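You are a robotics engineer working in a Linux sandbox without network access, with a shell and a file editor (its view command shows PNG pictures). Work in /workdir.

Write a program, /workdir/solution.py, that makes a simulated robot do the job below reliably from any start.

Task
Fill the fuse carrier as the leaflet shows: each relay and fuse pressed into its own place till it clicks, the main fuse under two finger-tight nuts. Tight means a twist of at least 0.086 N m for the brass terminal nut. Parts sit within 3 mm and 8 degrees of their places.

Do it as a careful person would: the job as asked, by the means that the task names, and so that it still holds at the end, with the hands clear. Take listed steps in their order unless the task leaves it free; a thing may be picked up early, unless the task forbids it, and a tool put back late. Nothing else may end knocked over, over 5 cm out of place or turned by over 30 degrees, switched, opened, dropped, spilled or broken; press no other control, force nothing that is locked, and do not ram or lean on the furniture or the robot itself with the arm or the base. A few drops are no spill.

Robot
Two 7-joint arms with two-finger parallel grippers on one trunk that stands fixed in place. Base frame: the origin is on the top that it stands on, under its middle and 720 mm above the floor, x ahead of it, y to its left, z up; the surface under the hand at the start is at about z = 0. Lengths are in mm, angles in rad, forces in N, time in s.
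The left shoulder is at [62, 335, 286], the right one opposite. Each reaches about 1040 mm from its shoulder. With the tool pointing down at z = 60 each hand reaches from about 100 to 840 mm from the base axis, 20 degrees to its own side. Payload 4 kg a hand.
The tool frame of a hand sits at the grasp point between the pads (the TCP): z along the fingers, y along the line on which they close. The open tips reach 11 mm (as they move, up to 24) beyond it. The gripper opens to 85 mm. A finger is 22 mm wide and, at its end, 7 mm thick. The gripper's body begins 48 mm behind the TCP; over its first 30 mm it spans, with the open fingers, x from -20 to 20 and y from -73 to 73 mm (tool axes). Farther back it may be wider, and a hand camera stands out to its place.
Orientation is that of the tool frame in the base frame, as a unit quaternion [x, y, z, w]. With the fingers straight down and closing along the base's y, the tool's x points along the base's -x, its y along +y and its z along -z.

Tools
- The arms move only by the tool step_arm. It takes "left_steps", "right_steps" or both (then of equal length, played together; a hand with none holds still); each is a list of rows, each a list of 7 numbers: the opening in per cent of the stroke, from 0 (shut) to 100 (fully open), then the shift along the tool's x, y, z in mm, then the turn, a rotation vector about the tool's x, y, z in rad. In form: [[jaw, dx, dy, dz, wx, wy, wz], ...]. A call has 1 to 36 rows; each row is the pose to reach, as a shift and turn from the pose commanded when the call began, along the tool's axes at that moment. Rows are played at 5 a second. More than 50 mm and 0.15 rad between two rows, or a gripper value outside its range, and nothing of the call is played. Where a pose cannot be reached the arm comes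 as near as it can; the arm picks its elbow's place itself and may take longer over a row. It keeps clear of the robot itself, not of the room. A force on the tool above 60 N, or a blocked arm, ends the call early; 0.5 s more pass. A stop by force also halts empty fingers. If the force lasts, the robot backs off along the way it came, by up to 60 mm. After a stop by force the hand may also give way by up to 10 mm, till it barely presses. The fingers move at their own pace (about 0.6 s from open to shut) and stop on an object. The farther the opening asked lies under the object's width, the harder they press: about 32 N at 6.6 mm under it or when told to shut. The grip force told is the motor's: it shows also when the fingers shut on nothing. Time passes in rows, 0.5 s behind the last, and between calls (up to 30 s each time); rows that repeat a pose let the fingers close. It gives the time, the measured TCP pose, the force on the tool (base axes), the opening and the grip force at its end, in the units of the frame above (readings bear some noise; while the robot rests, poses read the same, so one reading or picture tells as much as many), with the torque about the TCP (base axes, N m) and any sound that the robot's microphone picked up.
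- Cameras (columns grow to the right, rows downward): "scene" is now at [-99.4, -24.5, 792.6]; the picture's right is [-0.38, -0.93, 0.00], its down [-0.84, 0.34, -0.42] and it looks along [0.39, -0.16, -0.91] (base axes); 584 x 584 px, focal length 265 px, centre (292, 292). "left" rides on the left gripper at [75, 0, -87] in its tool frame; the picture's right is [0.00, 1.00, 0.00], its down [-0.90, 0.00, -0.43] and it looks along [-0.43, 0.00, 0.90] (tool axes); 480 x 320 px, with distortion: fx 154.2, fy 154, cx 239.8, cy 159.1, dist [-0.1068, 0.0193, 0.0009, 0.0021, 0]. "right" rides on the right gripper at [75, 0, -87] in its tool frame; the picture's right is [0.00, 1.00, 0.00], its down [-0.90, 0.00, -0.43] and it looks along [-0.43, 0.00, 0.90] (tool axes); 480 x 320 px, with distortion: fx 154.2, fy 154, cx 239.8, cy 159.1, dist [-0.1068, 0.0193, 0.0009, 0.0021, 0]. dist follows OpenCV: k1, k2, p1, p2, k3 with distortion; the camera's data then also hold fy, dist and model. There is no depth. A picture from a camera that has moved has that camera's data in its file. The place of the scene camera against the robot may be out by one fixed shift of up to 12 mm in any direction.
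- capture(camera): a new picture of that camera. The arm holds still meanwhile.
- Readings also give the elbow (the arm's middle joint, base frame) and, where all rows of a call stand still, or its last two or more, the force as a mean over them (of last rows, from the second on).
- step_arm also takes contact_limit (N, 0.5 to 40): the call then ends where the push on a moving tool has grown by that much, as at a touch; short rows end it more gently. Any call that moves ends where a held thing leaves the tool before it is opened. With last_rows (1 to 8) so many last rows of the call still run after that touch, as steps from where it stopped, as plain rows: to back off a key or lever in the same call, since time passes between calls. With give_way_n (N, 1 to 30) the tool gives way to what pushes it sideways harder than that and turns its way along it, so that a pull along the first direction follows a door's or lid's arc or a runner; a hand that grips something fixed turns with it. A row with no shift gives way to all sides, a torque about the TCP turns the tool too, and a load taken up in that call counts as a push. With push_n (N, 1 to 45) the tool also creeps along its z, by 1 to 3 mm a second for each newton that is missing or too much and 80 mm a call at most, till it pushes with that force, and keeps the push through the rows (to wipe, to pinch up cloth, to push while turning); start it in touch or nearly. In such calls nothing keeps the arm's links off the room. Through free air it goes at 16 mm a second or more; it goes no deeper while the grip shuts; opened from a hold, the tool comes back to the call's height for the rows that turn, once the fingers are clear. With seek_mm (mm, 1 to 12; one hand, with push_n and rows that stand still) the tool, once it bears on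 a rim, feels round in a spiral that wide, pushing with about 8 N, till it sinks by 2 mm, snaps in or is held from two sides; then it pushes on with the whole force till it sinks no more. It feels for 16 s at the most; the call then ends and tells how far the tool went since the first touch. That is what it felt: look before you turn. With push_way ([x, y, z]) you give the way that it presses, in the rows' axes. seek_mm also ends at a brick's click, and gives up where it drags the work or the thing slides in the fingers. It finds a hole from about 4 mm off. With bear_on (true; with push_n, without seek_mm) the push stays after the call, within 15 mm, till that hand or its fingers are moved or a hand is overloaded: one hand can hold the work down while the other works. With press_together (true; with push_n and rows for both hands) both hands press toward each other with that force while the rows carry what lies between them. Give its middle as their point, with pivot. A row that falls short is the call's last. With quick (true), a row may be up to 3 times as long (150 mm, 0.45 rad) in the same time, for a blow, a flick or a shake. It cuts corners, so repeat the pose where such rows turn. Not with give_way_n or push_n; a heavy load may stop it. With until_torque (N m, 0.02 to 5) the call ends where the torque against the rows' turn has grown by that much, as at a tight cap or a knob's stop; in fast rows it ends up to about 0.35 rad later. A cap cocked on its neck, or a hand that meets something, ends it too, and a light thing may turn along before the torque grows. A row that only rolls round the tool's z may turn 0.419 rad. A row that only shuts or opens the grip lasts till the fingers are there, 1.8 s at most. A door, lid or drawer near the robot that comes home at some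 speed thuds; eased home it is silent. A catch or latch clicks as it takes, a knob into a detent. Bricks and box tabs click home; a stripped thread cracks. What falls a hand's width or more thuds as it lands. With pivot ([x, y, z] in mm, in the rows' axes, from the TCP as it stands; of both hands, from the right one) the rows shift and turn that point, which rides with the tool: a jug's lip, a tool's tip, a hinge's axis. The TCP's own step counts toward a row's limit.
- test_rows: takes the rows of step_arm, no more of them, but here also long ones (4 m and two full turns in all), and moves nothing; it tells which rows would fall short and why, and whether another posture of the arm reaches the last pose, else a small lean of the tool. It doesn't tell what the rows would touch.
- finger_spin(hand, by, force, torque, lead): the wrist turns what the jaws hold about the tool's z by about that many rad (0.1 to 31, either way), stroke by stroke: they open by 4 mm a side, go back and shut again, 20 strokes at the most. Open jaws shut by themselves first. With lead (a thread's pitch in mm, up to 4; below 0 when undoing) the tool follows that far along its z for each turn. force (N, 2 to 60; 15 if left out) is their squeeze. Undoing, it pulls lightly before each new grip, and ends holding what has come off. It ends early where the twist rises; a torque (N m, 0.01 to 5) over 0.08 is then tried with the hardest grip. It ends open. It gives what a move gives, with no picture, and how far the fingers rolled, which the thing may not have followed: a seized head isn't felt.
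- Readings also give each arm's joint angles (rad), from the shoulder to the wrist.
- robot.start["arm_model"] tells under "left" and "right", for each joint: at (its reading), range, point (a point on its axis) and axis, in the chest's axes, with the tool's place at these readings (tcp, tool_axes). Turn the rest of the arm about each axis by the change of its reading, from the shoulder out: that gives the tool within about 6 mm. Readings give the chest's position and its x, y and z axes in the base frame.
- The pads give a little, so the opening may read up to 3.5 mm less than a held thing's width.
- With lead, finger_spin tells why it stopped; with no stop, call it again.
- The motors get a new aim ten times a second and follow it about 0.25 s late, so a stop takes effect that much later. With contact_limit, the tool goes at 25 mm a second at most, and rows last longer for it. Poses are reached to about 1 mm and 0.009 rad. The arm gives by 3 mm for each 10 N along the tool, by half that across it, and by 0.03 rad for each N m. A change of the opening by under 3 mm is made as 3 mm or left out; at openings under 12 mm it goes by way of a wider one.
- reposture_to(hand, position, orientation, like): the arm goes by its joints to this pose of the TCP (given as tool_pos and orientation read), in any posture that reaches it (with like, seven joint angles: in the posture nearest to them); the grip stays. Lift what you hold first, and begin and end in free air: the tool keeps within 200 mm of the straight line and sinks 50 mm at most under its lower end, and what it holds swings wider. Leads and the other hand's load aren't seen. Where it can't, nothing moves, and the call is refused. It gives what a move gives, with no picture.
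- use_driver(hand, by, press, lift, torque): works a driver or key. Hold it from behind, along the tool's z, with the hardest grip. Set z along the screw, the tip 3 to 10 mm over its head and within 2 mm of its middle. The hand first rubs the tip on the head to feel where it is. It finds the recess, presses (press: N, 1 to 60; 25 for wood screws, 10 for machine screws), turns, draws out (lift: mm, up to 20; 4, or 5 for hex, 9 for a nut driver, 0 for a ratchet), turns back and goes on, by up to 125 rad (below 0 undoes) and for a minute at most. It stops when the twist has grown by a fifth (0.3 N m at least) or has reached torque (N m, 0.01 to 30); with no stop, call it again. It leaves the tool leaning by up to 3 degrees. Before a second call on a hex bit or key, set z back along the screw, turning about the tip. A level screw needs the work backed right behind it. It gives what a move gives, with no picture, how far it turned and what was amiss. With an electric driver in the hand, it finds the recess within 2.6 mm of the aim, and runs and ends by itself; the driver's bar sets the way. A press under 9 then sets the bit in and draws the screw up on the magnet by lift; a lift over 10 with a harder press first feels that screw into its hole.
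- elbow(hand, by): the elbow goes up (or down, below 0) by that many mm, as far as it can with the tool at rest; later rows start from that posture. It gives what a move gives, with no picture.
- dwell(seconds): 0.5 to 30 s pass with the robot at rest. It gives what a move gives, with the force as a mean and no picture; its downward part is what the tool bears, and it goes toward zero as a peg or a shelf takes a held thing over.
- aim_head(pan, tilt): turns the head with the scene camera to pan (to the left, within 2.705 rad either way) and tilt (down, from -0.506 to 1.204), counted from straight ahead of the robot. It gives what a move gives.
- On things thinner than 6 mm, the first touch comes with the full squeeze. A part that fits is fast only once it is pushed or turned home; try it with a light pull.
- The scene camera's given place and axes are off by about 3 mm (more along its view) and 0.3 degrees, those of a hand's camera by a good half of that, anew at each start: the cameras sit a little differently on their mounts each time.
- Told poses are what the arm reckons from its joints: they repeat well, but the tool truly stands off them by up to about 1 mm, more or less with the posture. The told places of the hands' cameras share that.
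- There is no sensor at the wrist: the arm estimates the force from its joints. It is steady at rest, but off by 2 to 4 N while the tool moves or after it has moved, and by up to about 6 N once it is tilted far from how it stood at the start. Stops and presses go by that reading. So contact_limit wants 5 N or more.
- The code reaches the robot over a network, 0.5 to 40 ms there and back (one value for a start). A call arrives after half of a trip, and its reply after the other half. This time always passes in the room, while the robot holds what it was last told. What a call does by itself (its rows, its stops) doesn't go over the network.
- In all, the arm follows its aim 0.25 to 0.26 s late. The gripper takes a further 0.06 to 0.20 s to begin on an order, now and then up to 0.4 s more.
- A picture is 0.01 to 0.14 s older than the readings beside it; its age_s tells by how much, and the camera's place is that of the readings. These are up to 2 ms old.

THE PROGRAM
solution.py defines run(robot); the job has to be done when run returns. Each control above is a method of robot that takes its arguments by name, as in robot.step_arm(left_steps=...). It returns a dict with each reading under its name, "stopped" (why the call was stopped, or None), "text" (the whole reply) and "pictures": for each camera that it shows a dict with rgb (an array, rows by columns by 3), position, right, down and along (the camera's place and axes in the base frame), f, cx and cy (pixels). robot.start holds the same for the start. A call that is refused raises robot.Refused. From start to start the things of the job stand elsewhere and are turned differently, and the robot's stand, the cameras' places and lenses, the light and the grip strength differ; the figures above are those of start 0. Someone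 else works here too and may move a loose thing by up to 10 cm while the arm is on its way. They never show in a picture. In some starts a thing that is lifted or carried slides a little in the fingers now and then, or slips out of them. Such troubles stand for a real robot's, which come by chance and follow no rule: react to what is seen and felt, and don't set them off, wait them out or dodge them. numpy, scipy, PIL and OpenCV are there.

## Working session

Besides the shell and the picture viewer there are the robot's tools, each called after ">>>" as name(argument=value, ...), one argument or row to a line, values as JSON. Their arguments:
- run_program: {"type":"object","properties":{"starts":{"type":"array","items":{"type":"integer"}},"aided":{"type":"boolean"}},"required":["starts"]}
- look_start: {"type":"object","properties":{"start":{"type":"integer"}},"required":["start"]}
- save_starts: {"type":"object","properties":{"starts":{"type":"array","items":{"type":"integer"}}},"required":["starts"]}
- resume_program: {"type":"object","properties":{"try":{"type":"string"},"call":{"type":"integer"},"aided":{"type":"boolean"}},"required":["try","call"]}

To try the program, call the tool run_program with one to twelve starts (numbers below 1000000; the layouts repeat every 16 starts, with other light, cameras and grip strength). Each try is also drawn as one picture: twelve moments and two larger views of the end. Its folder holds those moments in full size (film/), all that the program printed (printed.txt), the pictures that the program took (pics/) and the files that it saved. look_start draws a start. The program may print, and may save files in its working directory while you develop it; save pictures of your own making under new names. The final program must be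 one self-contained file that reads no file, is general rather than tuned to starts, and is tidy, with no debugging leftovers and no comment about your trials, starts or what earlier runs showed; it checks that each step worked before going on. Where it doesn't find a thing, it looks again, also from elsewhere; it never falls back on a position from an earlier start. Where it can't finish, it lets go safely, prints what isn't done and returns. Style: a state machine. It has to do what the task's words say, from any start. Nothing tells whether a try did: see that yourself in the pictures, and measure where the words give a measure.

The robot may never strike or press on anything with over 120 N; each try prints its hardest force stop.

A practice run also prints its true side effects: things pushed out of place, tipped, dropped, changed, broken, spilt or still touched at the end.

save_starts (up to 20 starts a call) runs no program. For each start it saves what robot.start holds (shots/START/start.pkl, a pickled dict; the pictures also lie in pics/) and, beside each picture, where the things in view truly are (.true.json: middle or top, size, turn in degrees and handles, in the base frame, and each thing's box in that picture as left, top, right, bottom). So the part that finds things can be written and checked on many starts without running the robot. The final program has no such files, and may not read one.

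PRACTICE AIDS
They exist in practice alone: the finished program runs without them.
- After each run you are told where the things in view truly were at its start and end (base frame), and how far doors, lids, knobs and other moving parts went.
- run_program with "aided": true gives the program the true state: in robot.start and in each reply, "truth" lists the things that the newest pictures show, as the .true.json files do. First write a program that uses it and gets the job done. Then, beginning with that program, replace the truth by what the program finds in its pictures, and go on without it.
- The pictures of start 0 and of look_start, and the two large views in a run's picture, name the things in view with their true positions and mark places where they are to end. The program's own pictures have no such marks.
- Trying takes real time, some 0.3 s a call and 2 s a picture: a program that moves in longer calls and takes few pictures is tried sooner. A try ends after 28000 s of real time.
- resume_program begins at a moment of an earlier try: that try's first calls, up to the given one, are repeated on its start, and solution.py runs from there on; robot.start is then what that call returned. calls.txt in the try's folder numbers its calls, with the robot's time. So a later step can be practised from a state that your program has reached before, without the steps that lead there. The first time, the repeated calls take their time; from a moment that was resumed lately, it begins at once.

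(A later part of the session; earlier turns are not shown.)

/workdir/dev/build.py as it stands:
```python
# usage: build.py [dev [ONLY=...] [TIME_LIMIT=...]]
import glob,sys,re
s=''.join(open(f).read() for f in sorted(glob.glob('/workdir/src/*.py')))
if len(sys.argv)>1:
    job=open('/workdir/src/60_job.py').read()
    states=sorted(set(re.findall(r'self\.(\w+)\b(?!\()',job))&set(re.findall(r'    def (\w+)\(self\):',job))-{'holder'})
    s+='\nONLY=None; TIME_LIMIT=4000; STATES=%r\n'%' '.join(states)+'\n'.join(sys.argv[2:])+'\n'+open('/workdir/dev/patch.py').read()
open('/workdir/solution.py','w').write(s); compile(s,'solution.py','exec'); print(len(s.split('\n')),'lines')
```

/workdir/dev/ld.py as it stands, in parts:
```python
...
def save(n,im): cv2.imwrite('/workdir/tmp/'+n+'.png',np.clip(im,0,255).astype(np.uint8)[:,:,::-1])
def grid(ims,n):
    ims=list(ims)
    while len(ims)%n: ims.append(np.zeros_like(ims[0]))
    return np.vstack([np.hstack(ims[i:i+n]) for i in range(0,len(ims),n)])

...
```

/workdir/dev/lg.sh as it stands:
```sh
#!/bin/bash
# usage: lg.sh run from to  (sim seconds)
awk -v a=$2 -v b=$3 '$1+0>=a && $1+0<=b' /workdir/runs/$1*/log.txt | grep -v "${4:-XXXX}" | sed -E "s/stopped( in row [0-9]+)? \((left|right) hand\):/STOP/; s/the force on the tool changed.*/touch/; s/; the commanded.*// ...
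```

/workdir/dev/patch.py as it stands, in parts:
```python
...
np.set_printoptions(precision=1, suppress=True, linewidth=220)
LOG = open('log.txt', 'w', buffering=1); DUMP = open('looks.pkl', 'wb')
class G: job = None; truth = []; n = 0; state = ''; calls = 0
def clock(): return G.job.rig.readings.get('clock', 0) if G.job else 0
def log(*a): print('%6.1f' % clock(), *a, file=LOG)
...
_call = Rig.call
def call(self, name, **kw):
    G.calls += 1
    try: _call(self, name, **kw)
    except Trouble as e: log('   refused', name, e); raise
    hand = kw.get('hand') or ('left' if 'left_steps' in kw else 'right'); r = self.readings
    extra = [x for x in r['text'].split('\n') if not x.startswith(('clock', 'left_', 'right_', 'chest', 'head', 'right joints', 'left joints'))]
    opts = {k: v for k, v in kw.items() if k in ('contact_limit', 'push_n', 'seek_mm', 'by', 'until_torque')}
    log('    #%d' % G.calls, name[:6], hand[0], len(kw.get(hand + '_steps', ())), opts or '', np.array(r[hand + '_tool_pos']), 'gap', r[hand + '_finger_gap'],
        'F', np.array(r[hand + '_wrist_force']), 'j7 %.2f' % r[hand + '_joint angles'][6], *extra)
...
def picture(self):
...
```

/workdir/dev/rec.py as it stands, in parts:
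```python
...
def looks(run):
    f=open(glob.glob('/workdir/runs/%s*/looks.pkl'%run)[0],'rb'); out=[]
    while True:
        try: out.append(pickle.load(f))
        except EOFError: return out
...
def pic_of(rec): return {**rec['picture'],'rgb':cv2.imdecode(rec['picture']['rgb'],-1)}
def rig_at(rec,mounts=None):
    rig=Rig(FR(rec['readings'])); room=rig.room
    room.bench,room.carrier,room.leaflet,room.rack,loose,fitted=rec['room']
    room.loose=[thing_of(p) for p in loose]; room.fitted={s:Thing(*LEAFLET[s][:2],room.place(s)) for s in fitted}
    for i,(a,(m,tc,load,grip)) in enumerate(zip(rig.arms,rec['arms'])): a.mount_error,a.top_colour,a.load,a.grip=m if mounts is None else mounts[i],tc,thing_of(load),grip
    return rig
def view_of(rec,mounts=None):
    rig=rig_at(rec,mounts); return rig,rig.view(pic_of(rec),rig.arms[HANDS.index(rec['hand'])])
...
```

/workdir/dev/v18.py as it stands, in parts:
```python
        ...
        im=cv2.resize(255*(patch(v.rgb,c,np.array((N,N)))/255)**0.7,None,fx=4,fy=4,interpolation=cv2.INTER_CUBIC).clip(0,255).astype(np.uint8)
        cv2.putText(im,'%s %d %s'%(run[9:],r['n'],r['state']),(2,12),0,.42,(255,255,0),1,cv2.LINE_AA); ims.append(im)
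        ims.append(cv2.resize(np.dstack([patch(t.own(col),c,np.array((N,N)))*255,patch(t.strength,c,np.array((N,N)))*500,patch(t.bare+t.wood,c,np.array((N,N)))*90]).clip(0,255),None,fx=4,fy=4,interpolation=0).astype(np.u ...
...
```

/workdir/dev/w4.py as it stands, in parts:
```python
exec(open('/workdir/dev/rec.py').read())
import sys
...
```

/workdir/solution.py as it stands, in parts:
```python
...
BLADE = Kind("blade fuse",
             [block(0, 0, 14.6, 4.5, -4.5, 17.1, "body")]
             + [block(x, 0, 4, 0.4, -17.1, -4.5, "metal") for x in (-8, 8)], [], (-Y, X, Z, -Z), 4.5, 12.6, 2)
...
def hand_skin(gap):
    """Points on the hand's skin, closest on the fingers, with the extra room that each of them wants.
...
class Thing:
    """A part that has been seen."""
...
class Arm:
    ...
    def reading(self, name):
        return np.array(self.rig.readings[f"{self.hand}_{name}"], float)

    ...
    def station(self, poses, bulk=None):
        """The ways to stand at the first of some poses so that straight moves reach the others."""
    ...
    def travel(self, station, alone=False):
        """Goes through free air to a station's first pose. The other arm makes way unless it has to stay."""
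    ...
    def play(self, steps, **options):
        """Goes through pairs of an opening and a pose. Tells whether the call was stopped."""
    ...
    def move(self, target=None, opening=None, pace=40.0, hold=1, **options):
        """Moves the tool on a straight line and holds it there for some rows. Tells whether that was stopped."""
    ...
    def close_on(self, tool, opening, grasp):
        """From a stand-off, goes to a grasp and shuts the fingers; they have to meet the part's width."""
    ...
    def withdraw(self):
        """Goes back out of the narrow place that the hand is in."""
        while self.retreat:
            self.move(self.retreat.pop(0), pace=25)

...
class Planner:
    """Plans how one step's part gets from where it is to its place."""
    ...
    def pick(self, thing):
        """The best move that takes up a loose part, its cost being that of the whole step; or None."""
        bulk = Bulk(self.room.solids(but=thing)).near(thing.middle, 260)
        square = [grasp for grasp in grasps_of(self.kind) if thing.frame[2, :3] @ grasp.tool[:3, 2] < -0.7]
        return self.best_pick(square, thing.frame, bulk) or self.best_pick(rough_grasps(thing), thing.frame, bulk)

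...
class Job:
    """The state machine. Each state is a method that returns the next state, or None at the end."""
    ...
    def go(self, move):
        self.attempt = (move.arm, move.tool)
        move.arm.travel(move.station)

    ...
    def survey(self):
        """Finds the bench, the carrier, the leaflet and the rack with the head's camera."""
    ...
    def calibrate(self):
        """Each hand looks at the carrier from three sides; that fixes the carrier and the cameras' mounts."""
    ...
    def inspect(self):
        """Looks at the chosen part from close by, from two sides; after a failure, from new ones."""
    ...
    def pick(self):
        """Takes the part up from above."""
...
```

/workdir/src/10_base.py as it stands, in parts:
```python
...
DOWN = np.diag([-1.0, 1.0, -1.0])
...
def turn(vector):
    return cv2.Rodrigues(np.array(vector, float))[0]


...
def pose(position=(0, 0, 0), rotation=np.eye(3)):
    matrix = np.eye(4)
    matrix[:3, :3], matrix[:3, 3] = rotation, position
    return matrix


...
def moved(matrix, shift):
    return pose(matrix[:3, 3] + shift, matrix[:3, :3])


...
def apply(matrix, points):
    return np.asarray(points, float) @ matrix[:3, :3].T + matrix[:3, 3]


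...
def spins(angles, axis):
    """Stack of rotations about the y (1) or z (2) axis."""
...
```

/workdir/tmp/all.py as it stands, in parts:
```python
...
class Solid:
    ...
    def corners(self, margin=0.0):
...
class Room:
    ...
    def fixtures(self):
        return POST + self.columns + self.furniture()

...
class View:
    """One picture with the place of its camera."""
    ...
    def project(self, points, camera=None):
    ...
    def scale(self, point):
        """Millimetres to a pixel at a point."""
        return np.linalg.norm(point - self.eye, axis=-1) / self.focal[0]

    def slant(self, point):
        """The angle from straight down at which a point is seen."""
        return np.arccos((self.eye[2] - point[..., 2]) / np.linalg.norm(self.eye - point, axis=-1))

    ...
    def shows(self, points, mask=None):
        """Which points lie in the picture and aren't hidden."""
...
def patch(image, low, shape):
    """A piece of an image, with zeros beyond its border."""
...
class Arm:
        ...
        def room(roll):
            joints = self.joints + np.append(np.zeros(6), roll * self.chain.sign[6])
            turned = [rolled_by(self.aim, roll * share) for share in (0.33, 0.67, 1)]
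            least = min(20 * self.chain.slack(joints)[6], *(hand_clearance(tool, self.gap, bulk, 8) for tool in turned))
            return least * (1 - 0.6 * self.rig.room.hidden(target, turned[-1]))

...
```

```bash
cd /workdir && W=170 dev/lg.sh 018_start28 1255 1330 | grep -v '  #.* [sR] [lr] ' | head -30; cat > dev/w5.py <<'E'
# w5.py RUN x y z t0 t1 [N]: the nearest looks at a point, with the fixtures' outlines
exec(open('/workdir/dev/rec.py').read())
import sys
ims=[]
for spec in sys.argv[1:]:
    run,x,y,z,t0,t1=spec.split(','); p=np.array([x,y,z],float); L=[r for r in looks(run) if float(t0)<r['readings']['clock']<float(t1)]
    def q(r):
        v=View(pic_of(r)); return v.scale(p)+3*max(v.slant(p)-.5,0) if v.shows(p[None])[0] else 99
    for r in sorted(L,key=q)[:4]:
        rig,v=view_of(r); N=110; K=3; c=v.project(p).round().astype(int)-N//2
        im=cv2.resize(255*(patch(v.rgb,c,np.array((N,N)))/255)**0.7,None,fx=K,fy=K,interpolation=cv2.INTER_CUBIC).clip(0,255).astype(np.uint8)
        if len(ims)%2:
            for s in rig.room.fixtures():
                if np.linalg.norm(s.frame[:3,3]-p)<150: cv2.polylines(im,[cv2.convexHull(((v.project(s.corners())+.5-c)*K).round().astype(np.int32))],True,(255,0,255),1)
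        cv2.putText(im,'%s %d %s'%(run[9:],r['n'],r['state']),(2,12),0,.42,(255,255,0),1,cv2.LINE_AA); ims.append(im)
save('a',grid(ims,4))
E
python3 dev/w5.py 018_start28,322,-217,7,1280,1420 018_start38,51,18,6,715,740 018_start36,130,-430,5,1545,1620
```

```text
1256.7 #690 R r 0 [291.1 20.8 96.2] gap 85.2 F [0.2 -0.1 0.3] j7 1.21
1258.0 #691 s r 2 [291. 20.8 96.3] gap 27.6 F [0.3 0. 0.2] j7 1.21
1261.5 #692 s r 13 cl8 [291.3 20. 25.8] gap 27.6 F [-0.7 -0.5 1.1] j7 1.33
1263.0 #693 s r 3 [291.3 20. 25.8] gap 14.1 F [-0.7 -0.4 1.1] j7 1.33
1264.3 #694 s r 4 [291.5 20.3 96.1] gap 14.1 F [-0.3 0.8 0.4] j7 1.23
1264.3 STATE carry step 9 right cpu 80
1264.3 grasp w 14.0 tip [-4.7 -0. -8.6] z [-1.0, -0.0, -0.0] y [-0.0, 1.0, -0.0] False
1264.3 STATE hand_over step 9 right cpu 80
1264.3 refused Rure_to reposture_to was refused: it found no way there; nothing moved
1267.1 #696 R r 0 [378.8 -51. 332. ] gap 14.1 F [-1.1 0.3 1.9] j7 1.62
1267.1 refused Rure_to reposture_to was refused: it found no way there; nothing moved
1268.4 #698 R r 0 [395.5 -88.8 350. ] gap 0.0 F [-2.1 0.5 1.5] j7 1.72 heard: thud STOP the held thing left the tool
1268.4 TROUBLE the yellow cartridge fuse has left the fingers
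1268.4 STATE recover step 9 right cpu 80
1268.4 STATE find yellow cartridge fuse for (-45, 119) step 9 cpu 80
1268.4 STATE inspect step 9 cpu 80
1271.5 #699 R r 0 [320.7 -546.4 90.1] gap 0.0 F [-0.1 -0.2 1.2] j7 1.65
1273.2 #700 s r 3 [320.7 -546.4 90.2] gap 85.2 F [0.1 -0.1 1.3] j7 1.65
1273.2 #701 look 84 right
1275.6 #702 s r 9 [320.9 -546.1 90.1] gap 85.2 F [-0.5 -0.9 1.7] j7 1.13
1275.6 #703 look 85 right
1275.6 examine yellow blade fuse [351.3 -496.4 4.5] -> yellow blade fuse m0.82 at [352.8 -494. 4.5] z[-0.77, 0.63, 0.0] | err [-0.2 1. -0.5] yaw -40.0 tilt 90
1275.6 STATE find yellow cartridge fuse for (-45, 119) step 9 cpu 81
1278.4 #704 R l 0 [328. -62.1 205.3] gap 38.7 F [-0.5 1.4 -0.2] j7 -0.87
1280.7 #705 s l 3 [328.7 -61.1 205.4] gap 85.2 F [-1.7 0. -0.3] j7 -0.86
1280.7 #706 look 86 left
1280.7 + new yellow cartridge fuse m0.91 at [319.9 -217.7 6. ] z[0.21, -0.98, 0.0] | err [-2.1 -0.7 -1. ] yaw 11.0 tilt 90
1280.7 STATE find yellow cartridge fuse for (-45, 119) step 9 cpu 82
1280.7 STATE inspect step 9 cpu 82
1286.8 #707 R l 0 [438. 84.6 253.6] gap 85.2 F [0.1 -3. -1.3] j7 -0.87
```

View /workdir/tmp/a.png

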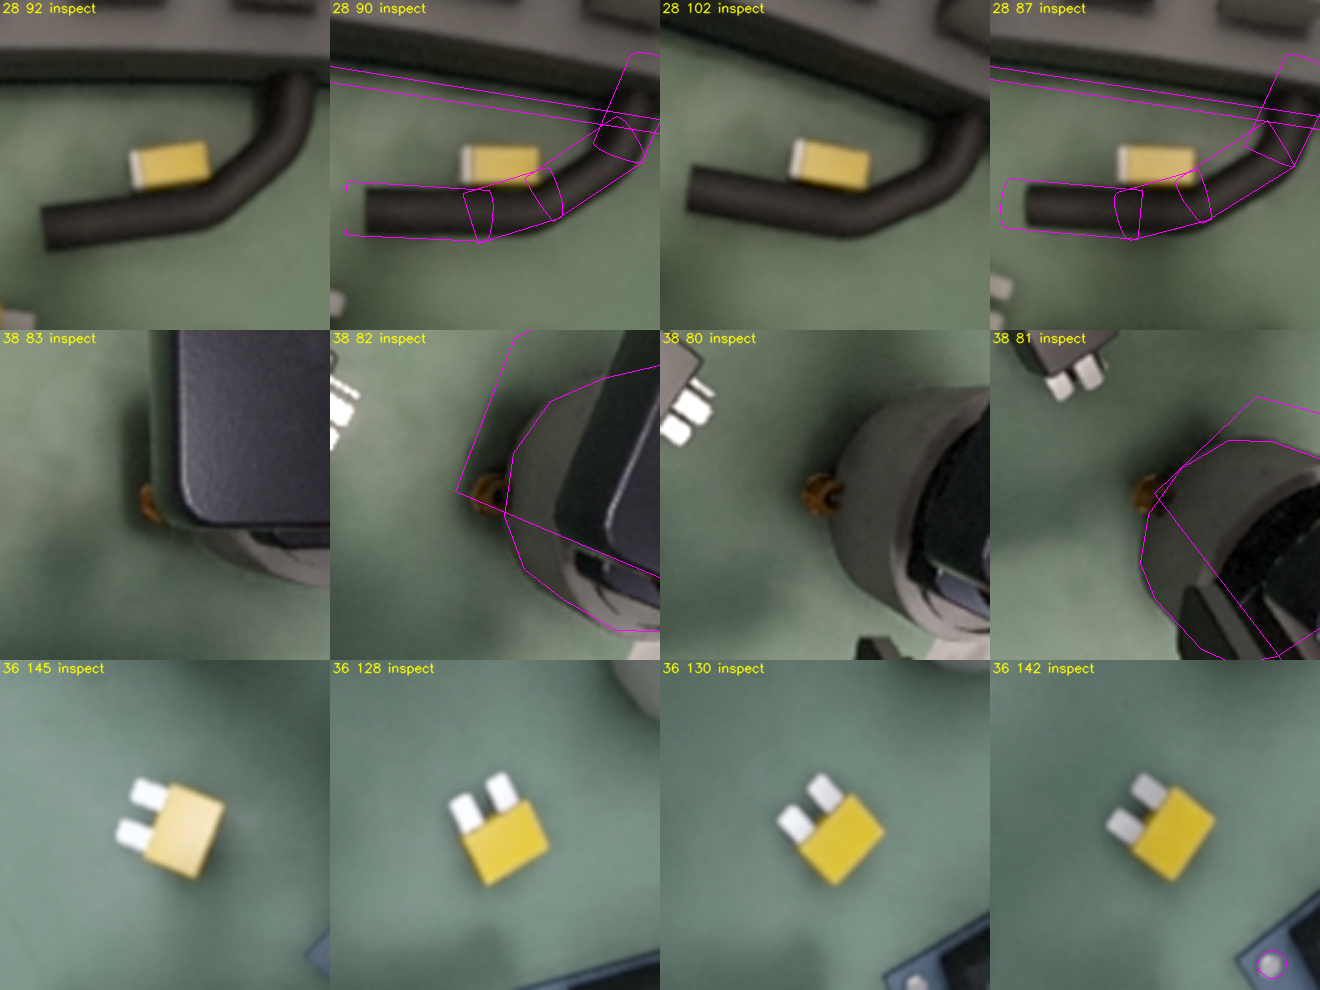

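```bash
cd /workdir && cat dev/tr.py dev/ed.py && sed -n 1,110p src/10_base.py | grep -n 'def \|^[A-Z]' | cut -c1-120 && python3 - <<'E'
s=open('/workdir/dev/patch.py').read()
s=s.replace("""    G.calls += 1
    try: _call(self, name, **kw)""","""    G.calls += 1; t0 = clock(); q0 = np.array(self.readings.get(kw.get('hand', 'left') + '_joint angles'))
    try: _call(self, name, **kw)""")
s=s.replace("""    log('    #%d' % G.calls, name[:6]""","""    if name == 'reposture_to':
        q = np.array(r[hand + '_joint angles']); span = np.abs(q - q0).max()
        extra = ['span %.2f off %.2f dt %.1f' % (span, np.abs(q - kw['like']).max(), clock() - t0)] + extra
        print(G.calls, hand, q0.tolist(), q.tolist(), np.round(kw['like'], 3).tolist(), '%.2f' % (clock() - t0), sep=';', file=JOINTS)
    log('    #%d' % G.calls, name[:6]""")
s=s.replace("DUMP = open('looks.pkl', 'wb')","DUMP = open('looks.pkl', 'wb'); JOINTS = open('joints.txt', 'w', buffering=1)")
open('/workdir/dev/patch.py','w').write(s)
E
cat > dev/e3.py <<'E'

import os
def peek(arm, name, near):
    arm.picture(); c = [t for t in G.truth if name in t['name']]
    t = min(c, key=lambda t: np.linalg.norm(np.array(t['centre']) - near)) if c else None
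    return t and (t['centre'], t['yaw'], t['tilt'])
def wiggle(arm, force, way, calls):
    for k in range(calls):
        a = arm.aim; pivot = apply(a, Z * 30); steps = []
        for i in range(32):
            s = math.sin(i * math.pi / 4 + math.pi / 4) if i < 31 else 0
            T = moved(pose(pivot) @ pose(rotation=turn(np.array(way[3:]) * s)) @ moved(a, -pivot), np.array(way[:3]) * s)
            steps.append((0, T))
        arm.play(steps, push_n=force, push_way=(a[2, :3]).tolist())
        log('EXP', k, arm.tool[:3, 3], arm.gap, arm.reading('wrist_force'), peek(arm, 'yellow blade', (278, -188, 23)))
        if arm.tool[2, 3] > 70: break
def run(robot):
    job = G.job = Job(robot); job.survey(); job.calibrate(); room = job.room
    n = int(re.findall(r'start(\d+)', os.getcwd())[-1]) // 16 if 'start' in os.getcwd() else int(abs(job.arms[0].mount_error[0, 3]) * 1e4) % 7
    log('EXP variant', n, os.getcwd())
    job.step = 14; job.planner = Planner(job.rig, 14)
    job.thing = Thing(BLADE, 'yellow', pose((278, -188, 23)), 1); room.loose = [t for t in room.loose if np.linalg.norm(t.middle - job.thing.middle) > 30] + [job.thing]
    job.inspect(); move = job.planner.pick(job.thing); arm = move.arm; job.go(move); arm.close_on(move.tool, move.opening, move.grasp)
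    try:
        arm.move(moved(arm.aim, Z * 20), pace=5, contact_limit=12)
        log('EXP lift', arm.tool[:3, 3], arm.reading('wrist_force'))
        n %= 7
        if n == 0: wiggle(arm, 30, (0, 0, 0, 0, 0, 0), 6)
        if n == 1: wiggle(arm, 22, (0, 0, 0, 0, 0.12, 0), 6)
        if n == 2: wiggle(arm, 22, (0, 0, 0, 0.12, 0, 0), 6)
        if n == 3: wiggle(arm, 22, (0, 0, 0, 0, 0, 0.12), 6)
        if n == 4: wiggle(arm, 22, (4, 0, 0, 0, 0, 0), 6)
        if n == 5: wiggle(arm, 22, (0, 4, 0, 0, 0, 0), 6)
        if n == 6:
            for k in range(3):
                arm.move(hold=25, push_n=30, push_way=(arm.aim[0, :3]).tolist())
                log('EXP', k, arm.tool[:3, 3], arm.gap, arm.reading('wrist_force'), peek(arm, 'yellow blade', (278, -188, 23)))
            wiggle(arm, 22, (0, 0, 0, 0, 0, 0), 2)
    except Trouble as e: log('EXP', e)
    arm.move(opening=45, hold=2); arm.retreat = [moved(arm.aim, Z * 70)]; arm.withdraw()
    log('EXP end', peek(arm, 'yellow blade', (278, -188, 23)))
    for name, p, top, force, lean in (('pink cart', (424, 61), 12, 6, 0), ('nut', (272, 345), 11, 6, 0), ('green blade', (430, -25), 9, 6, 0.5), ('grey relay', (432, 137), 28, 6, 0), ('nut', (369, 306), 11, 6, 0.6), ('green cart', (161, 155), 12, 10, 0.3)):
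        try:
            arm = job.arms[0]; R = turn(Z * (n % 2) * 1.57) @ DOWN @ spins(lean, 1 - n // 2 % 2)
            tool = pose((0, 0, 0), R); tips = apply(tool, hand_skin(0)[0]); low = tips[tips[:, 2] < tips[:, 2].min() + 0.1].mean(axis=0)
            tool = moved(tool, np.array([*p, top]) - low)
            st = arm.station([moved(tool, Z * 70), tool]); arm.travel(st); arm.move(opening=85, hold=2); before = peek(arm, name, (*p, 5))
            arm.move(opening=0); arm.move(moved(tool, -2 * Z), pace=6, contact_limit=5)
            a = arm.aim; way = np.array((0, -30 if name == 'grey relay' else 30, 0))
            arm.play([(0, moved(a, way * s)) for s in np.minimum(np.arange(14) / 12, 1)], push_n=force, push_way=(-a[2, :3]).tolist())
            went = arm.tool[:3, 3] - a[:3, 3]; arm.move(moved(arm.aim, Z * 70), opening=0); arm.move(opening=85, hold=2)
            log('EXP drag', name, lean, 'went', went, before, peek(arm, name, (*p, 5)))
        except Exception as e: log('EXP', name, repr(e))
E
python3 dev/build.py dev && cat dev/e3.py >> solution.py
```

```text
# truth helpers (development only)
def true_things(r):
    t=r.get('truth') if isinstance(r,dict) else None
    if t is None: return []
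    return t['things'] if isinstance(t,dict) else t
def true_kind(name):
    for k,kind in (('main',MAIN),('nut',NUT),('relay',RELAY),('cartridge',CARTRIDGE),('blade',BLADE)):
        if k in name: return kind,{'main':'red','nut':'brass'}.get(k,name.split()[0])
    return None,None
def true_frame(t):
    kind,col=true_kind(t['name']); yaw=t['yaw']; c=t['centre']
    def lie(d,up):
        z=-np.array([np.cos(np.radians(d)),np.sin(np.radians(d)),0])
        if up=='-y': y=-Z; x=np.cross(y,z)
        else: x=Z; y=np.cross(z,x)
        return pose(c,np.array([x,y,z]).T)
    if t['tilt']<45 or kind in(MAIN,NUT): return pose(c,turn(Z*np.radians(yaw+90)))
    if kind is RELAY: return lie(yaw,'-y')
    if kind is BLADE: return lie(yaw+180,'-y')
    return lie(yaw+90,'x')
def sub(f,a,b):
    f='/workdir/src/'+[x for x in __import__('os').listdir('/workdir/src') if x.startswith(f)][0] if '/' not in f else f
    s=open(f).read(); assert s.count(a)==1,(f,s.count(a),a[:80]); open(f,'w').write(s.replace(a,b))
def between(f,a,b,new):
    """replaces from the start of a up to the start of b"""
    f='/workdir/src/'+[x for x in __import__('os').listdir('/workdir/src') if x.startswith(f)][0] if '/' not in f else f
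    s=open(f).read(); assert s.count(a)==1,(f,s.count(a),a); i=s.index(a); j=s.index(b,i+1) if b else len(s); open(f,'w').write(s[:i]+new+s[j:])
3:Lengths are in mm, angles in rad, forces in N; poses are 4 x 4 matrices in the base frame.
16:HANDS = ("left", "right")
17:X, Y, Z = np.eye(3)
18:DOWN = np.diag([-1.0, 1.0, -1.0])
31:def unit(v):
36:def turn(vector):
40:def turn_of(rotation):
44:def turn_onto(a, b):
52:def pose(position=(0, 0, 0), rotation=np.eye(3)):
58:def inverse(matrix):
62:def moved(matrix, shift):
66:def backed(tool, distance):
71:def rolled_by(matrix, angle):
76:def twisted(matrix, vector):
81:def apply(matrix, points):
85:def apart(a, b):
91:def between(a, b, share):
96:def wrap(angle):
100:def spins(angles, axis):
2458 lines
```

>>> run_program(
  starts=[8,24,40,56,72,88,104],
  aided=true,
)

```text
start 8: the program ran to its end; ended at 197 s after 91 calls; force stops 0; side effects: none; picture: runs/019_start8/film.png
truly, at the start (base frame, mm): main fuse middle [96.0, -75.0, 7.0], turned 161.0 degrees; brass terminal nut middle [272.0, 345.0, 6.0], turned -41.0 degrees; brass terminal nut middle [369.0, 306.0, 6.0], turned 115.0 degrees; black relay middle [73.0, 118.0, 14.0], turned 115.0 degrees; grey relay middle [432.0, 137.0, 14.0], turned 52.0 degrees; black relay middle [446.0, 334.0, 14.0], turned 129.0 degrees; blue relay middle [319.0, 352.0, 14.0], turned 107.0 degrees; pink cartridge fuse middle [424.0, 61.0, 6.0], turned -70.0 degrees; green cartridge fuse middle [161.0, 155.0, 6.0], turned -24.0 degrees; yellow cartridge fuse middle [134.0, 93.0, 6.0], turned -102.0 degrees; green blade fuse middle [430.0, -25.0, 5.0], turned -80.0 degrees; yellow blade fuse middle [154.0, -275.0, 5.0], turned 47.0 degrees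; red blade fuse middle [272.0, -394.0, 5.0], turned -118.0 degrees; orange blade fuse middle [450.0, -217.0, 5.0], turned -164.0 degrees; yellow blade fuse middle [278.0, -188.0, 23.0], turned 90.0 degrees; blue blade fuse middle [365.0, -7.0, 5.0], turned -96.0 degrees
truly, at the end (base frame, mm): main fuse middle [96.0, -75.0, 7.0], turned 161.0 degrees; black relay middle [73.0, 118.0, 14.0], turned 115.0 degrees; grey relay middle [433.0, 110.0, 14.0], turned 52.0 degrees; blue relay middle [319.0, 352.0, 14.0], turned 107.0 degrees; green cartridge fuse middle [162.0, 184.0, 6.0], turned -25.0 degrees; yellow cartridge fuse middle [134.0, 93.0, 6.0], turned -102.0 degrees; green blade fuse middle [430.0, 5.0, 5.0], turned -80.0 degrees; yellow blade fuse middle [154.0, -275.0, 5.0], turned 47.0 degrees; red blade fuse middle [272.0, -394.0, 5.0], turned -118.0 degrees; orange blade fuse middle [450.0, -217.0, 5.0], turned -164.0 degrees; yellow blade fuse middle [275.0, -292.0, 23.0], turned 118.0 degrees; blue blade fuse middle [365.0, -7.0, 5.0], turned -96.0 degrees; green blade fuse middle [368.0, -163.0, 5.0], turned 93.0 degrees; leaflet middle [619.0, -36.0, 133.0], turned -91.0 degrees

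start 24: the program ran to its end; ended at 147 s after 74 calls; force stops 0; side effects: none; picture: runs/019_start24/film.png
truly, at the start (base frame, mm): main fuse middle [96.0, -75.0, 7.0], turned 161.0 degrees; brass terminal nut middle [272.0, 345.0, 6.0], turned -41.0 degrees; brass terminal nut middle [369.0, 306.0, 6.0], turned 115.0 degrees; black relay middle [73.0, 118.0, 14.0], turned 115.0 degrees; grey relay middle [432.0, 137.0, 14.0], turned 52.0 degrees; black relay middle [446.0, 334.0, 14.0], turned 129.0 degrees; blue relay middle [319.0, 352.0, 14.0], turned 107.0 degrees; pink cartridge fuse middle [424.0, 61.0, 6.0], turned -70.0 degrees; green cartridge fuse middle [161.0, 155.0, 6.0], turned -24.0 degrees; yellow cartridge fuse middle [134.0, 93.0, 6.0], turned -102.0 degrees; green blade fuse middle [430.0, -25.0, 5.0], turned -80.0 degrees; yellow blade fuse middle [154.0, -275.0, 5.0], turned 47.0 degrees; red blade fuse middle [272.0, -394.0, 5.0], turned -118.0 degrees; orange blade fuse middle [450.0, -217.0, 5.0], turned -164.0 degrees; yellow blade fuse middle [278.0, -188.0, 23.0], turned 90.0 degrees; blue blade fuse middle [365.0, -7.0, 5.0], turned -96.0 degrees
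truly, at the end (base frame, mm): main fuse middle [96.0, -75.0, 7.0], turned 161.0 degrees; brass terminal nut middle [370.0, 334.0, 6.0], turned 115.0 degrees; black relay middle [73.0, 118.0, 14.0], turned 115.0 degrees; grey relay middle [433.0, 108.0, 14.0], turned 52.0 degrees; black relay middle [446.0, 334.0, 14.0], turned 129.0 degrees; blue relay middle [319.0, 352.0, 14.0], turned 107.0 degrees; pink cartridge fuse middle [424.0, 78.0, 6.0], turned -91.0 degrees; green cartridge fuse middle [161.0, 155.0, 6.0], turned -24.0 degrees; yellow cartridge fuse middle [134.0, 93.0, 6.0], turned -102.0 degrees; green blade fuse middle [431.0, 4.0, 5.0], turned -80.0 degrees; yellow blade fuse middle [154.0, -275.0, 5.0], turned 47.0 degrees; red blade fuse middle [272.0, -394.0, 5.0], turned -118.0 degrees; orange blade fuse middle [450.0, -217.0, 5.0], turned -164.0 degrees; yellow blade fuse middle [278.0, -188.0, 25.0], turned 90.0 degrees; blue blade fuse middle [365.0, -7.0, 5.0], turned -96.0 degrees; green blade fuse middle [368.0, -163.0, 5.0], turned 93.0 degrees

start 40: the program ran to its end; ended at 165 s after 78 calls; force stops 0; side effects: none; picture: runs/019_start40/film.png
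truly, at the start (base frame, mm): main fuse middle [96.0, -75.0, 7.0], turned 161.0 degrees; brass terminal nut middle [272.0, 345.0, 6.0], turned -41.0 degrees; brass terminal nut middle [369.0, 306.0, 6.0], turned 115.0 degrees; black relay middle [73.0, 118.0, 14.0], turned 115.0 degrees; grey relay middle [432.0, 137.0, 14.0], turned 52.0 degrees; black relay middle [446.0, 334.0, 14.0], turned 129.0 degrees; blue relay middle [319.0, 352.0, 14.0], turned 107.0 degrees; pink cartridge fuse middle [424.0, 61.0, 6.0], turned -70.0 degrees; green cartridge fuse middle [161.0, 155.0, 6.0], turned -24.0 degrees; yellow cartridge fuse middle [134.0, 93.0, 6.0], turned -102.0 degrees; green blade fuse middle [430.0, -25.0, 5.0], turned -80.0 degrees; yellow blade fuse middle [154.0, -275.0, 5.0], turned 47.0 degrees; red blade fuse middle [272.0, -394.0, 5.0], turned -118.0 degrees; orange blade fuse middle [450.0, -217.0, 5.0], turned -164.0 degrees; yellow blade fuse middle [278.0, -188.0, 23.0], turned 90.0 degrees; blue blade fuse middle [365.0, -7.0, 5.0], turned -96.0 degrees
truly, at the end (base frame, mm): main fuse middle [96.0, -75.0, 7.0], turned 161.0 degrees; brass terminal nut middle [272.0, 345.0, 6.0], turned -41.0 degrees; brass terminal nut middle [369.0, 331.0, 6.0], turned 114.0 degrees; black relay middle [73.0, 118.0, 14.0], turned 115.0 degrees; grey relay middle [433.0, 108.0, 14.0], turned 52.0 degrees; black relay middle [446.0, 334.0, 14.0], turned 129.0 degrees; blue relay middle [319.0, 352.0, 14.0], turned 107.0 degrees; pink cartridge fuse middle [425.0, 78.0, 6.0], turned -90.0 degrees; green cartridge fuse middle [161.0, 155.0, 6.0], turned -24.0 degrees; yellow cartridge fuse middle [134.0, 93.0, 6.0], turned -102.0 degrees; green blade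 fuse middle [430.0, 2.0, 5.0], turned -80.0 degrees; yellow blade fuse middle [154.0, -275.0, 5.0], turned 47.0 degrees; red blade fuse middle [272.0, -394.0, 5.0], turned -118.0 degrees; orange blade fuse middle [450.0, -217.0, 5.0], turned -164.0 degrees; yellow blade fuse middle [278.0, -188.0, 27.0], turned 90.0 degrees; blue blade fuse middle [365.0, -7.0, 5.0], turned -96.0 degrees

start 56: the program ran to its end; ended at 151 s after 71 calls; force stops 0; side effects: none; picture: runs/019_start56/film.png
truly, at the start (base frame, mm): main fuse middle [96.0, -75.0, 7.0], turned 161.0 degrees; brass terminal nut middle [272.0, 345.0, 6.0], turned -41.0 degrees; brass terminal nut middle [369.0, 306.0, 6.0], turned 115.0 degrees; black relay middle [73.0, 118.0, 14.0], turned 115.0 degrees; grey relay middle [432.0, 137.0, 14.0], turned 52.0 degrees; black relay middle [446.0, 334.0, 14.0], turned 129.0 degrees; blue relay middle [319.0, 352.0, 14.0], turned 107.0 degrees; pink cartridge fuse middle [424.0, 61.0, 6.0], turned -70.0 degrees; green cartridge fuse middle [161.0, 155.0, 6.0], turned -24.0 degrees; yellow cartridge fuse middle [134.0, 93.0, 6.0], turned -102.0 degrees; green blade fuse middle [430.0, -25.0, 5.0], turned -80.0 degrees; yellow blade fuse middle [154.0, -275.0, 5.0], turned 47.0 degrees; red blade fuse middle [272.0, -394.0, 5.0], turned -118.0 degrees; orange blade fuse middle [450.0, -217.0, 5.0], turned -164.0 degrees; yellow blade fuse middle [278.0, -188.0, 23.0], turned 90.0 degrees; blue blade fuse middle [365.0, -7.0, 5.0], turned -96.0 degrees
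truly, at the end (base frame, mm): main fuse middle [96.0, -75.0, 7.0], turned 161.0 degrees; brass terminal nut middle [369.0, 306.0, 6.0], turned 115.0 degrees; black relay middle [73.0, 118.0, 14.0], turned 115.0 degrees; grey relay middle [433.0, 108.0, 14.0], turned 52.0 degrees; black relay middle [446.0, 334.0, 14.0], turned 129.0 degrees; blue relay middle [319.0, 352.0, 14.0], turned 107.0 degrees; pink cartridge fuse middle [423.0, 78.0, 6.0], turned -94.0 degrees; green cartridge fuse middle [161.0, 155.0, 6.0], turned -24.0 degrees; yellow cartridge fuse middle [134.0, 93.0, 6.0], turned -102.0 degrees; green blade fuse middle [429.0, 4.0, 5.0], turned -80.0 degrees; yellow blade fuse middle [154.0, -275.0, 5.0], turned 47.0 degrees; red blade fuse middle [272.0, -394.0, 5.0], turned -118.0 degrees; orange blade fuse middle [450.0, -217.0, 5.0], turned -164.0 degrees; yellow blade fuse middle [278.0, -188.0, 30.0], turned 90.0 degrees; blue blade fuse middle [365.0, -7.0, 5.0], turned -96.0 degrees; green blade fuse middle [368.0, -163.0, 5.0], turned 93.0 degrees

start 72: the program ran to its end; ended at 202 s after 93 calls; force stops 0; side effects: none; picture: runs/019_start72/film.png
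truly, at the start (base frame, mm): main fuse middle [96.0, -75.0, 7.0], turned 161.0 degrees; brass terminal nut middle [272.0, 345.0, 6.0], turned -41.0 degrees; brass terminal nut middle [369.0, 306.0, 6.0], turned 115.0 degrees; black relay middle [73.0, 118.0, 14.0], turned 115.0 degrees; grey relay middle [432.0, 137.0, 14.0], turned 52.0 degrees; black relay middle [446.0, 334.0, 14.0], turned 129.0 degrees; blue relay middle [319.0, 352.0, 14.0], turned 107.0 degrees; pink cartridge fuse middle [424.0, 61.0, 6.0], turned -70.0 degrees; green cartridge fuse middle [161.0, 155.0, 6.0], turned -24.0 degrees; yellow cartridge fuse middle [134.0, 93.0, 6.0], turned -102.0 degrees; green blade fuse middle [430.0, -25.0, 5.0], turned -80.0 degrees; yellow blade fuse middle [154.0, -275.0, 5.0], turned 47.0 degrees; red blade fuse middle [272.0, -394.0, 5.0], turned -118.0 degrees; orange blade fuse middle [450.0, -217.0, 5.0], turned -164.0 degrees; yellow blade fuse middle [278.0, -188.0, 23.0], turned 90.0 degrees; blue blade fuse middle [365.0, -7.0, 5.0], turned -96.0 degrees
truly, at the end (base frame, mm): main fuse middle [96.0, -75.0, 7.0], turned 161.0 degrees; black relay middle [73.0, 118.0, 14.0], turned 115.0 degrees; grey relay middle [433.0, 110.0, 14.0], turned 52.0 degrees; blue relay middle [319.0, 352.0, 14.0], turned 107.0 degrees; pink cartridge fuse middle [424.0, 80.0, 6.0], turned -88.0 degrees; green cartridge fuse middle [161.0, 184.0, 6.0], turned -24.0 degrees; yellow cartridge fuse middle [134.0, 93.0, 6.0], turned -102.0 degrees; green blade fuse middle [430.0, 4.0, 5.0], turned -80.0 degrees; yellow blade fuse middle [154.0, -275.0, 5.0], turned 47.0 degrees; red blade fuse middle [272.0, -394.0, 5.0], turned -118.0 degrees; orange blade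 fuse middle [450.0, -217.0, 5.0], turned -164.0 degrees; yellow blade fuse middle [277.0, -188.0, 34.0], turned 90.0 degrees; blue blade fuse middle [365.0, -7.0, 5.0], turned -96.0 degrees; green blade fuse middle [368.0, -163.0, 5.0], turned 93.0 degrees; leaflet middle [619.0, -36.0, 133.0], turned -91.0 degrees

start 88: the program ran to its end; ended at 180 s after 83 calls; force stops 0; side effects: none; picture: runs/019_start88/film.png
truly, at the start (base frame, mm): main fuse middle [96.0, -75.0, 7.0], turned 161.0 degrees; brass terminal nut middle [272.0, 345.0, 6.0], turned -41.0 degrees; brass terminal nut middle [369.0, 306.0, 6.0], turned 115.0 degrees; black relay middle [73.0, 118.0, 14.0], turned 115.0 degrees; grey relay middle [432.0, 137.0, 14.0], turned 52.0 degrees; black relay middle [446.0, 334.0, 14.0], turned 129.0 degrees; blue relay middle [319.0, 352.0, 14.0], turned 107.0 degrees; pink cartridge fuse middle [424.0, 61.0, 6.0], turned -70.0 degrees; green cartridge fuse middle [161.0, 155.0, 6.0], turned -24.0 degrees; yellow cartridge fuse middle [134.0, 93.0, 6.0], turned -102.0 degrees; green blade fuse middle [430.0, -25.0, 5.0], turned -80.0 degrees; yellow blade fuse middle [154.0, -275.0, 5.0], turned 47.0 degrees; red blade fuse middle [272.0, -394.0, 5.0], turned -118.0 degrees; orange blade fuse middle [450.0, -217.0, 5.0], turned -164.0 degrees; yellow blade fuse middle [278.0, -188.0, 23.0], turned 90.0 degrees; blue blade fuse middle [365.0, -7.0, 5.0], turned -96.0 degrees
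truly, at the end (base frame, mm): main fuse middle [96.0, -75.0, 7.0], turned 161.0 degrees; brass terminal nut middle [272.0, 345.0, 6.0], turned -41.0 degrees; brass terminal nut middle [370.0, 334.0, 6.0], turned 118.0 degrees; black relay middle [73.0, 118.0, 14.0], turned 115.0 degrees; grey relay middle [433.0, 109.0, 14.0], turned 52.0 degrees; black relay middle [446.0, 334.0, 14.0], turned 129.0 degrees; blue relay middle [319.0, 352.0, 14.0], turned 107.0 degrees; pink cartridge fuse middle [424.0, 78.0, 6.0], turned -88.0 degrees; green cartridge fuse middle [161.0, 155.0, 6.0], turned -24.0 degrees; yellow cartridge fuse middle [134.0, 93.0, 6.0], turned -102.0 degrees; green blade fuse middle [430.0, 5.0, 5.0], turned -80.0 degrees; yellow blade fuse middle [154.0, -275.0, 5.0], turned 47.0 degrees; red blade fuse middle [272.0, -394.0, 5.0], turned -118.0 degrees; orange blade fuse middle [450.0, -217.0, 5.0], turned -164.0 degrees; yellow blade fuse middle [277.0, -188.0, 34.0], turned 90.0 degrees; blue blade fuse middle [365.0, -7.0, 5.0], turned -96.0 degrees

start 104: the program ran to its end; ended at 177 s after 82 calls; force stops 0; side effects: none; picture: runs/019_start104/film.png
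truly, at the start (base frame, mm): main fuse middle [96.0, -75.0, 7.0], turned 161.0 degrees; brass terminal nut middle [272.0, 345.0, 6.0], turned -41.0 degrees; brass terminal nut middle [369.0, 306.0, 6.0], turned 115.0 degrees; black relay middle [73.0, 118.0, 14.0], turned 115.0 degrees; grey relay middle [432.0, 137.0, 14.0], turned 52.0 degrees; black relay middle [446.0, 334.0, 14.0], turned 129.0 degrees; blue relay middle [319.0, 352.0, 14.0], turned 107.0 degrees; pink cartridge fuse middle [424.0, 61.0, 6.0], turned -70.0 degrees; green cartridge fuse middle [161.0, 155.0, 6.0], turned -24.0 degrees; yellow cartridge fuse middle [134.0, 93.0, 6.0], turned -102.0 degrees; green blade fuse middle [430.0, -25.0, 5.0], turned -80.0 degrees; yellow blade fuse middle [154.0, -275.0, 5.0], turned 47.0 degrees; red blade fuse middle [272.0, -394.0, 5.0], turned -118.0 degrees; orange blade fuse middle [450.0, -217.0, 5.0], turned -164.0 degrees; yellow blade fuse middle [278.0, -188.0, 23.0], turned 90.0 degrees; blue blade fuse middle [365.0, -7.0, 5.0], turned -96.0 degrees
truly, at the end (base frame, mm): main fuse middle [96.0, -75.0, 7.0], turned 161.0 degrees; brass terminal nut middle [272.0, 345.0, 6.0], turned -41.0 degrees; brass terminal nut middle [369.0, 327.0, 6.0], turned 115.0 degrees; black relay middle [73.0, 118.0, 14.0], turned 115.0 degrees; grey relay middle [433.0, 108.0, 14.0], turned 52.0 degrees; black relay middle [446.0, 334.0, 14.0], turned 129.0 degrees; blue relay middle [319.0, 352.0, 14.0], turned 107.0 degrees; pink cartridge fuse middle [424.0, 78.0, 6.0], turned -91.0 degrees; green cartridge fuse middle [161.0, 155.0, 6.0], turned -24.0 degrees; yellow cartridge fuse middle [134.0, 93.0, 6.0], turned -102.0 degrees; green blade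 fuse middle [429.0, 4.0, 5.0], turned -80.0 degrees; yellow blade fuse middle [154.0, -275.0, 5.0], turned 47.0 degrees; red blade fuse middle [272.0, -394.0, 5.0], turned -118.0 degrees; orange blade fuse middle [450.0, -217.0, 5.0], turned -164.0 degrees; yellow blade fuse middle [280.0, -188.0, 27.0], turned 90.0 degrees; blue blade fuse middle [365.0, -7.0, 5.0], turned -96.0 degrees
```

```bash
cd /workdir && for s in 8 24 40 56 72 88 104; do echo == $s; grep EXP runs/019_start$s/log.txt | grep -v 'drag\|IndexE' | sed -E 's/ +/ /g; s/\.0\b//g' | cut -c1-150; done; grep -h 'EXP drag' runs/019_start{8,56}/log.txt | sed -E 's/ +/ /g; s/\.0\b//g'| cut -c1-150; grep -h ' [0-9]*: *IndexE\|EXP.*Error' runs/019_*/log.txt | cut -c8-60 | sort | uniq -c
```

```text
== 8
 42 EXP variant 0 /workdir/runs/019_start8
 70.7 EXP lift [ 276.7 -188.1 44. ] [0. 1.2 0.9]
 77.7 EXP 0 [ 276.8 -188. 46.6] 9.2 [ 4. -11.2 -30. ] ([278, -188, 26], 90, 0)
 84.7 EXP 1 [ 276.5 -188. 49.3] 9.2 [ 2.9 -10.8 -29.1] ([278, -188, 28], 90, 0)
 91.7 EXP 2 [ 276.3 -188.2 51.7] 9.2 [ 2.9 -11. -29.5] ([277, -188, 31], 90, 0)
 98.7 EXP 3 [ 276.1 -188.2 54.2] 9.2 [ 3.1 -10.8 -29.7] ([277, -188, 33], 90, 0)
 105.7 EXP 4 [ 276.9 -189.3 153.6] 8.7 [ 1.3 0.3 -0.4] ([278, -189, 132], 89, 1)
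 108.6 EXP end ([275, -292, 23], 118, 90)
== 24
 41.9 EXP variant 1 /workdir/runs/019_start24
 69.1 EXP lift [ 277.3 -188.6 44.4] [ 0.6 -0.2 -0.1]
 76 EXP 0 [ 277.2 -188.3 59.6] 9.2 [ 0.3 -10.7 -20.6] ([278, -188, 25], 90, 1)
 78.5 EXP 1 [ 281.6 -189.5 77.5] 0 [-1. 0.1 -0.9] ([278, -188, 25], 90, 0)
 81.3 EXP end ([278, -188, 25], 90, 0)
== 40
 41.9 EXP variant 2 /workdir/runs/019_start40
 69.1 EXP lift [ 277.5 -188.2 44.7] [0.8 0.7 1.3]
 76 EXP 0 [ 276.8 -188.3 52.8] 9.3 [ 0.3 -1.6 -22.1] ([278, -188, 25], 90, 0)
 83 EXP 1 [ 276.5 -188.6 61.5] 9.3 [ -0.1 -0.2 -20.2] ([278, -188, 26], 90, 0)
 86.8 EXP 2 [ 281.8 -190.6 81.4] 0 [-0.5 -1. 0.9] ([278, -188, 27], 90, 0)
 89.7 EXP end ([278, -188, 27], 90, 0)
== 56
 41.3 EXP variant 3 /workdir/runs/019_start56
 69.5 EXP lift [ 278.4 -187.4 44.2] [ 0.8 -0.6 -0.6]
 76.4 EXP 0 [ 277.2 -187.4 49.4] 8.6 [ 1.3 -10.5 -21.1] ([278, -188, 25], 90, 0)
 83.3 EXP 1 [ 276.7 -187. 55.6] 9.4 [ 1.3 -8.6 -20.2] ([278, -188, 26], 90, 1)
 90.2 EXP 2 [ 276.8 -186.7 62.2] 9.4 [ -0.3 -8.2 -19.1] ([278, -188, 28], 90, 2)
 97.2 EXP 3 [ 276.3 -186.2 68.7] 8.6 [ -0.7 -7.3 -18.5] ([278, -187, 30], 90, 3)
 98.3 EXP 4 [ 278.9 -186.9 83.5] 0 [-0.2 0.5 -0.7] ([278, -188, 30], 90, 2)
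 101.1 EXP end ([278, -188, 30], 90, 2)
== 72
 41.3 EXP variant 4 /workdir/runs/019_start72
 70.5 EXP lift [ 277.5 -187.9 44.6] [ 0.1 -1. 0.9]
 77.4 EXP 0 [ 277.5 -187.9 46.8] 9.2 [ 2.1 -9.3 -21.1] ([278, -188, 25], 90, 0)
 84.3 EXP 1 [ 277.1 -187.9 48.8] 9.2 [ 2.1 -8.2 -20. ] ([278, -188, 27], 90, 0)
 91.2 EXP 2 [ 276.8 -187.8 50.7] 9.2 [ 2.3 -8.2 -20.9] ([277, -188, 29], 90, 0)
 98.1 EXP 3 [ 277.1 -187.7 52.4] 9.2 [ 1.1 -8.1 -20.7] ([277, -188, 31], 90, 0)
 105 EXP 4 [ 276.9 -187.7 54.5] 9.2 [ 1.5 -7.9 -20.7] ([277, -188, 32], 90, 0)
 112 EXP 5 [ 276.6 -187.6 56.2] 9.2 [ 1.4 -8.4 -20.7] ([277, -188, 34], 90, 0)
 115.4 EXP end ([277, -188, 34], 90, 0)
== 88
 41.2 EXP variant 5 /workdir/runs/019_start88
 69 EXP lift [ 277.3 -188. 43.9] [0.3 0.9 0.1]
 75.9 EXP 0 [ 277. -188.2 46.1] 9.2 [ 3.5 -3. -24. ] ([278, -188, 25], 90, 0)
 82.9 EXP 1 [ 276.7 -188.3 47.9] 9.2 [ 0.7 -1.9 -22.7] ([278, -188, 27], 90, 0)
 89.8 EXP 2 [ 276.8 -188.2 49.7] 9.2 [ 0.1 -3. -24.2] ([278, -188, 29], 90, 0)
 96.8 EXP 3 [ 276.7 -188.4 51.6] 9.2 [ 0.1 -2.3 -23.1] ([278, -188, 31], 90, 0)
 103.7 EXP 4 [ 276.7 -188.4 53.8] 8.8 [ 1.9 -2.4 -23.5] ([277, -188, 32], 90, 1)
 110.7 EXP 5 [ 276.5 -188.8 55.5] 8.8 [ -0.4 -2.2 -24.1] ([277, -188, 34], 90, 1)
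 114.3 EXP end ([277, -188, 34], 90, 0)
== 104
 41 EXP variant 6 /workdir/runs/019_start104
 68.7 EXP lift [ 278. -188.5 44.6] [-0.5 0.6 0.1]
 74.5 EXP 0 [ 280.8 -188.6 44.7] 9.6 [-30.2 7.6 5.5] ([279, -188, 23], 90, 3)
 80.2 EXP 1 [ 281.2 -188.6 44.8] 9.6 [-30.3 7.7 5.6] ([279, -188, 23], 90, 4)
 86 EXP 2 [ 281.5 -188.5 44.8] 9.6 [-30.2 7.4 5.3] ([279, -188, 24], 90, 5)
 92.9 EXP 0 [ 282.3 -188.5 46.7] 9.6 [-19.5 -10.9 -22.3] ([280, -188, 25], 90, 6)
 99.9 EXP 1 [ 283.3 -188.6 48.9] 9.6 [-18.5 -11.1 -22.7] ([280, -188, 27], 90, 7)
 102.7 EXP end ([280, -188, 27], 90, 7)
 132 EXP drag pink cart 0 went [ 0.9 28.6 -0.2] ([424, 61, 6], -70, 90) ([424, 90, 6], -70, 90)
 148.8 EXP drag green blade 0.5 went [-0.2 28.7 1.5] ([430, -25, 5], -80, 90) ([430, 5, 5], -80, 90)
 164.4 EXP drag grey relay 0 went [ 0.6 -28.6 -0.1] ([432, 137, 14], 52, 90) ([433, 110, 14], 52, 90)
 180 EXP drag nut 0.6 went [ 0.5 30.3 0.6] ([369, 306, 6], 115, 0) ([369, 328, 8], -169, 93)
 196.7 EXP drag green cart 0.3 went [ 1.5 28.8 -0.3] ([161, 155, 6], -24, 90) ([162, 184, 6], -25, 90)
 119.8 EXP drag pink cart 0 went [ 0.4 28.6 1.3] ([424, 61, 6], -70, 90) ([423, 90, 6], -70, 90)
 135.3 EXP drag green blade 0.5 went [-0.5 27.7 -0.1] ([430, -25, 5], -80, 90) ([429, 4, 5], -80, 90)
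 151 EXP drag grey relay 0 went [ 0.8 -30. 0. ] ([432, 137, 14], 52, 90) ([433, 108, 14], 52, 90)
      5 EXP green cart IndexError('index 0 is out of bounds f
      8 EXP nut IndexError('index 0 is out of bounds for axis
```

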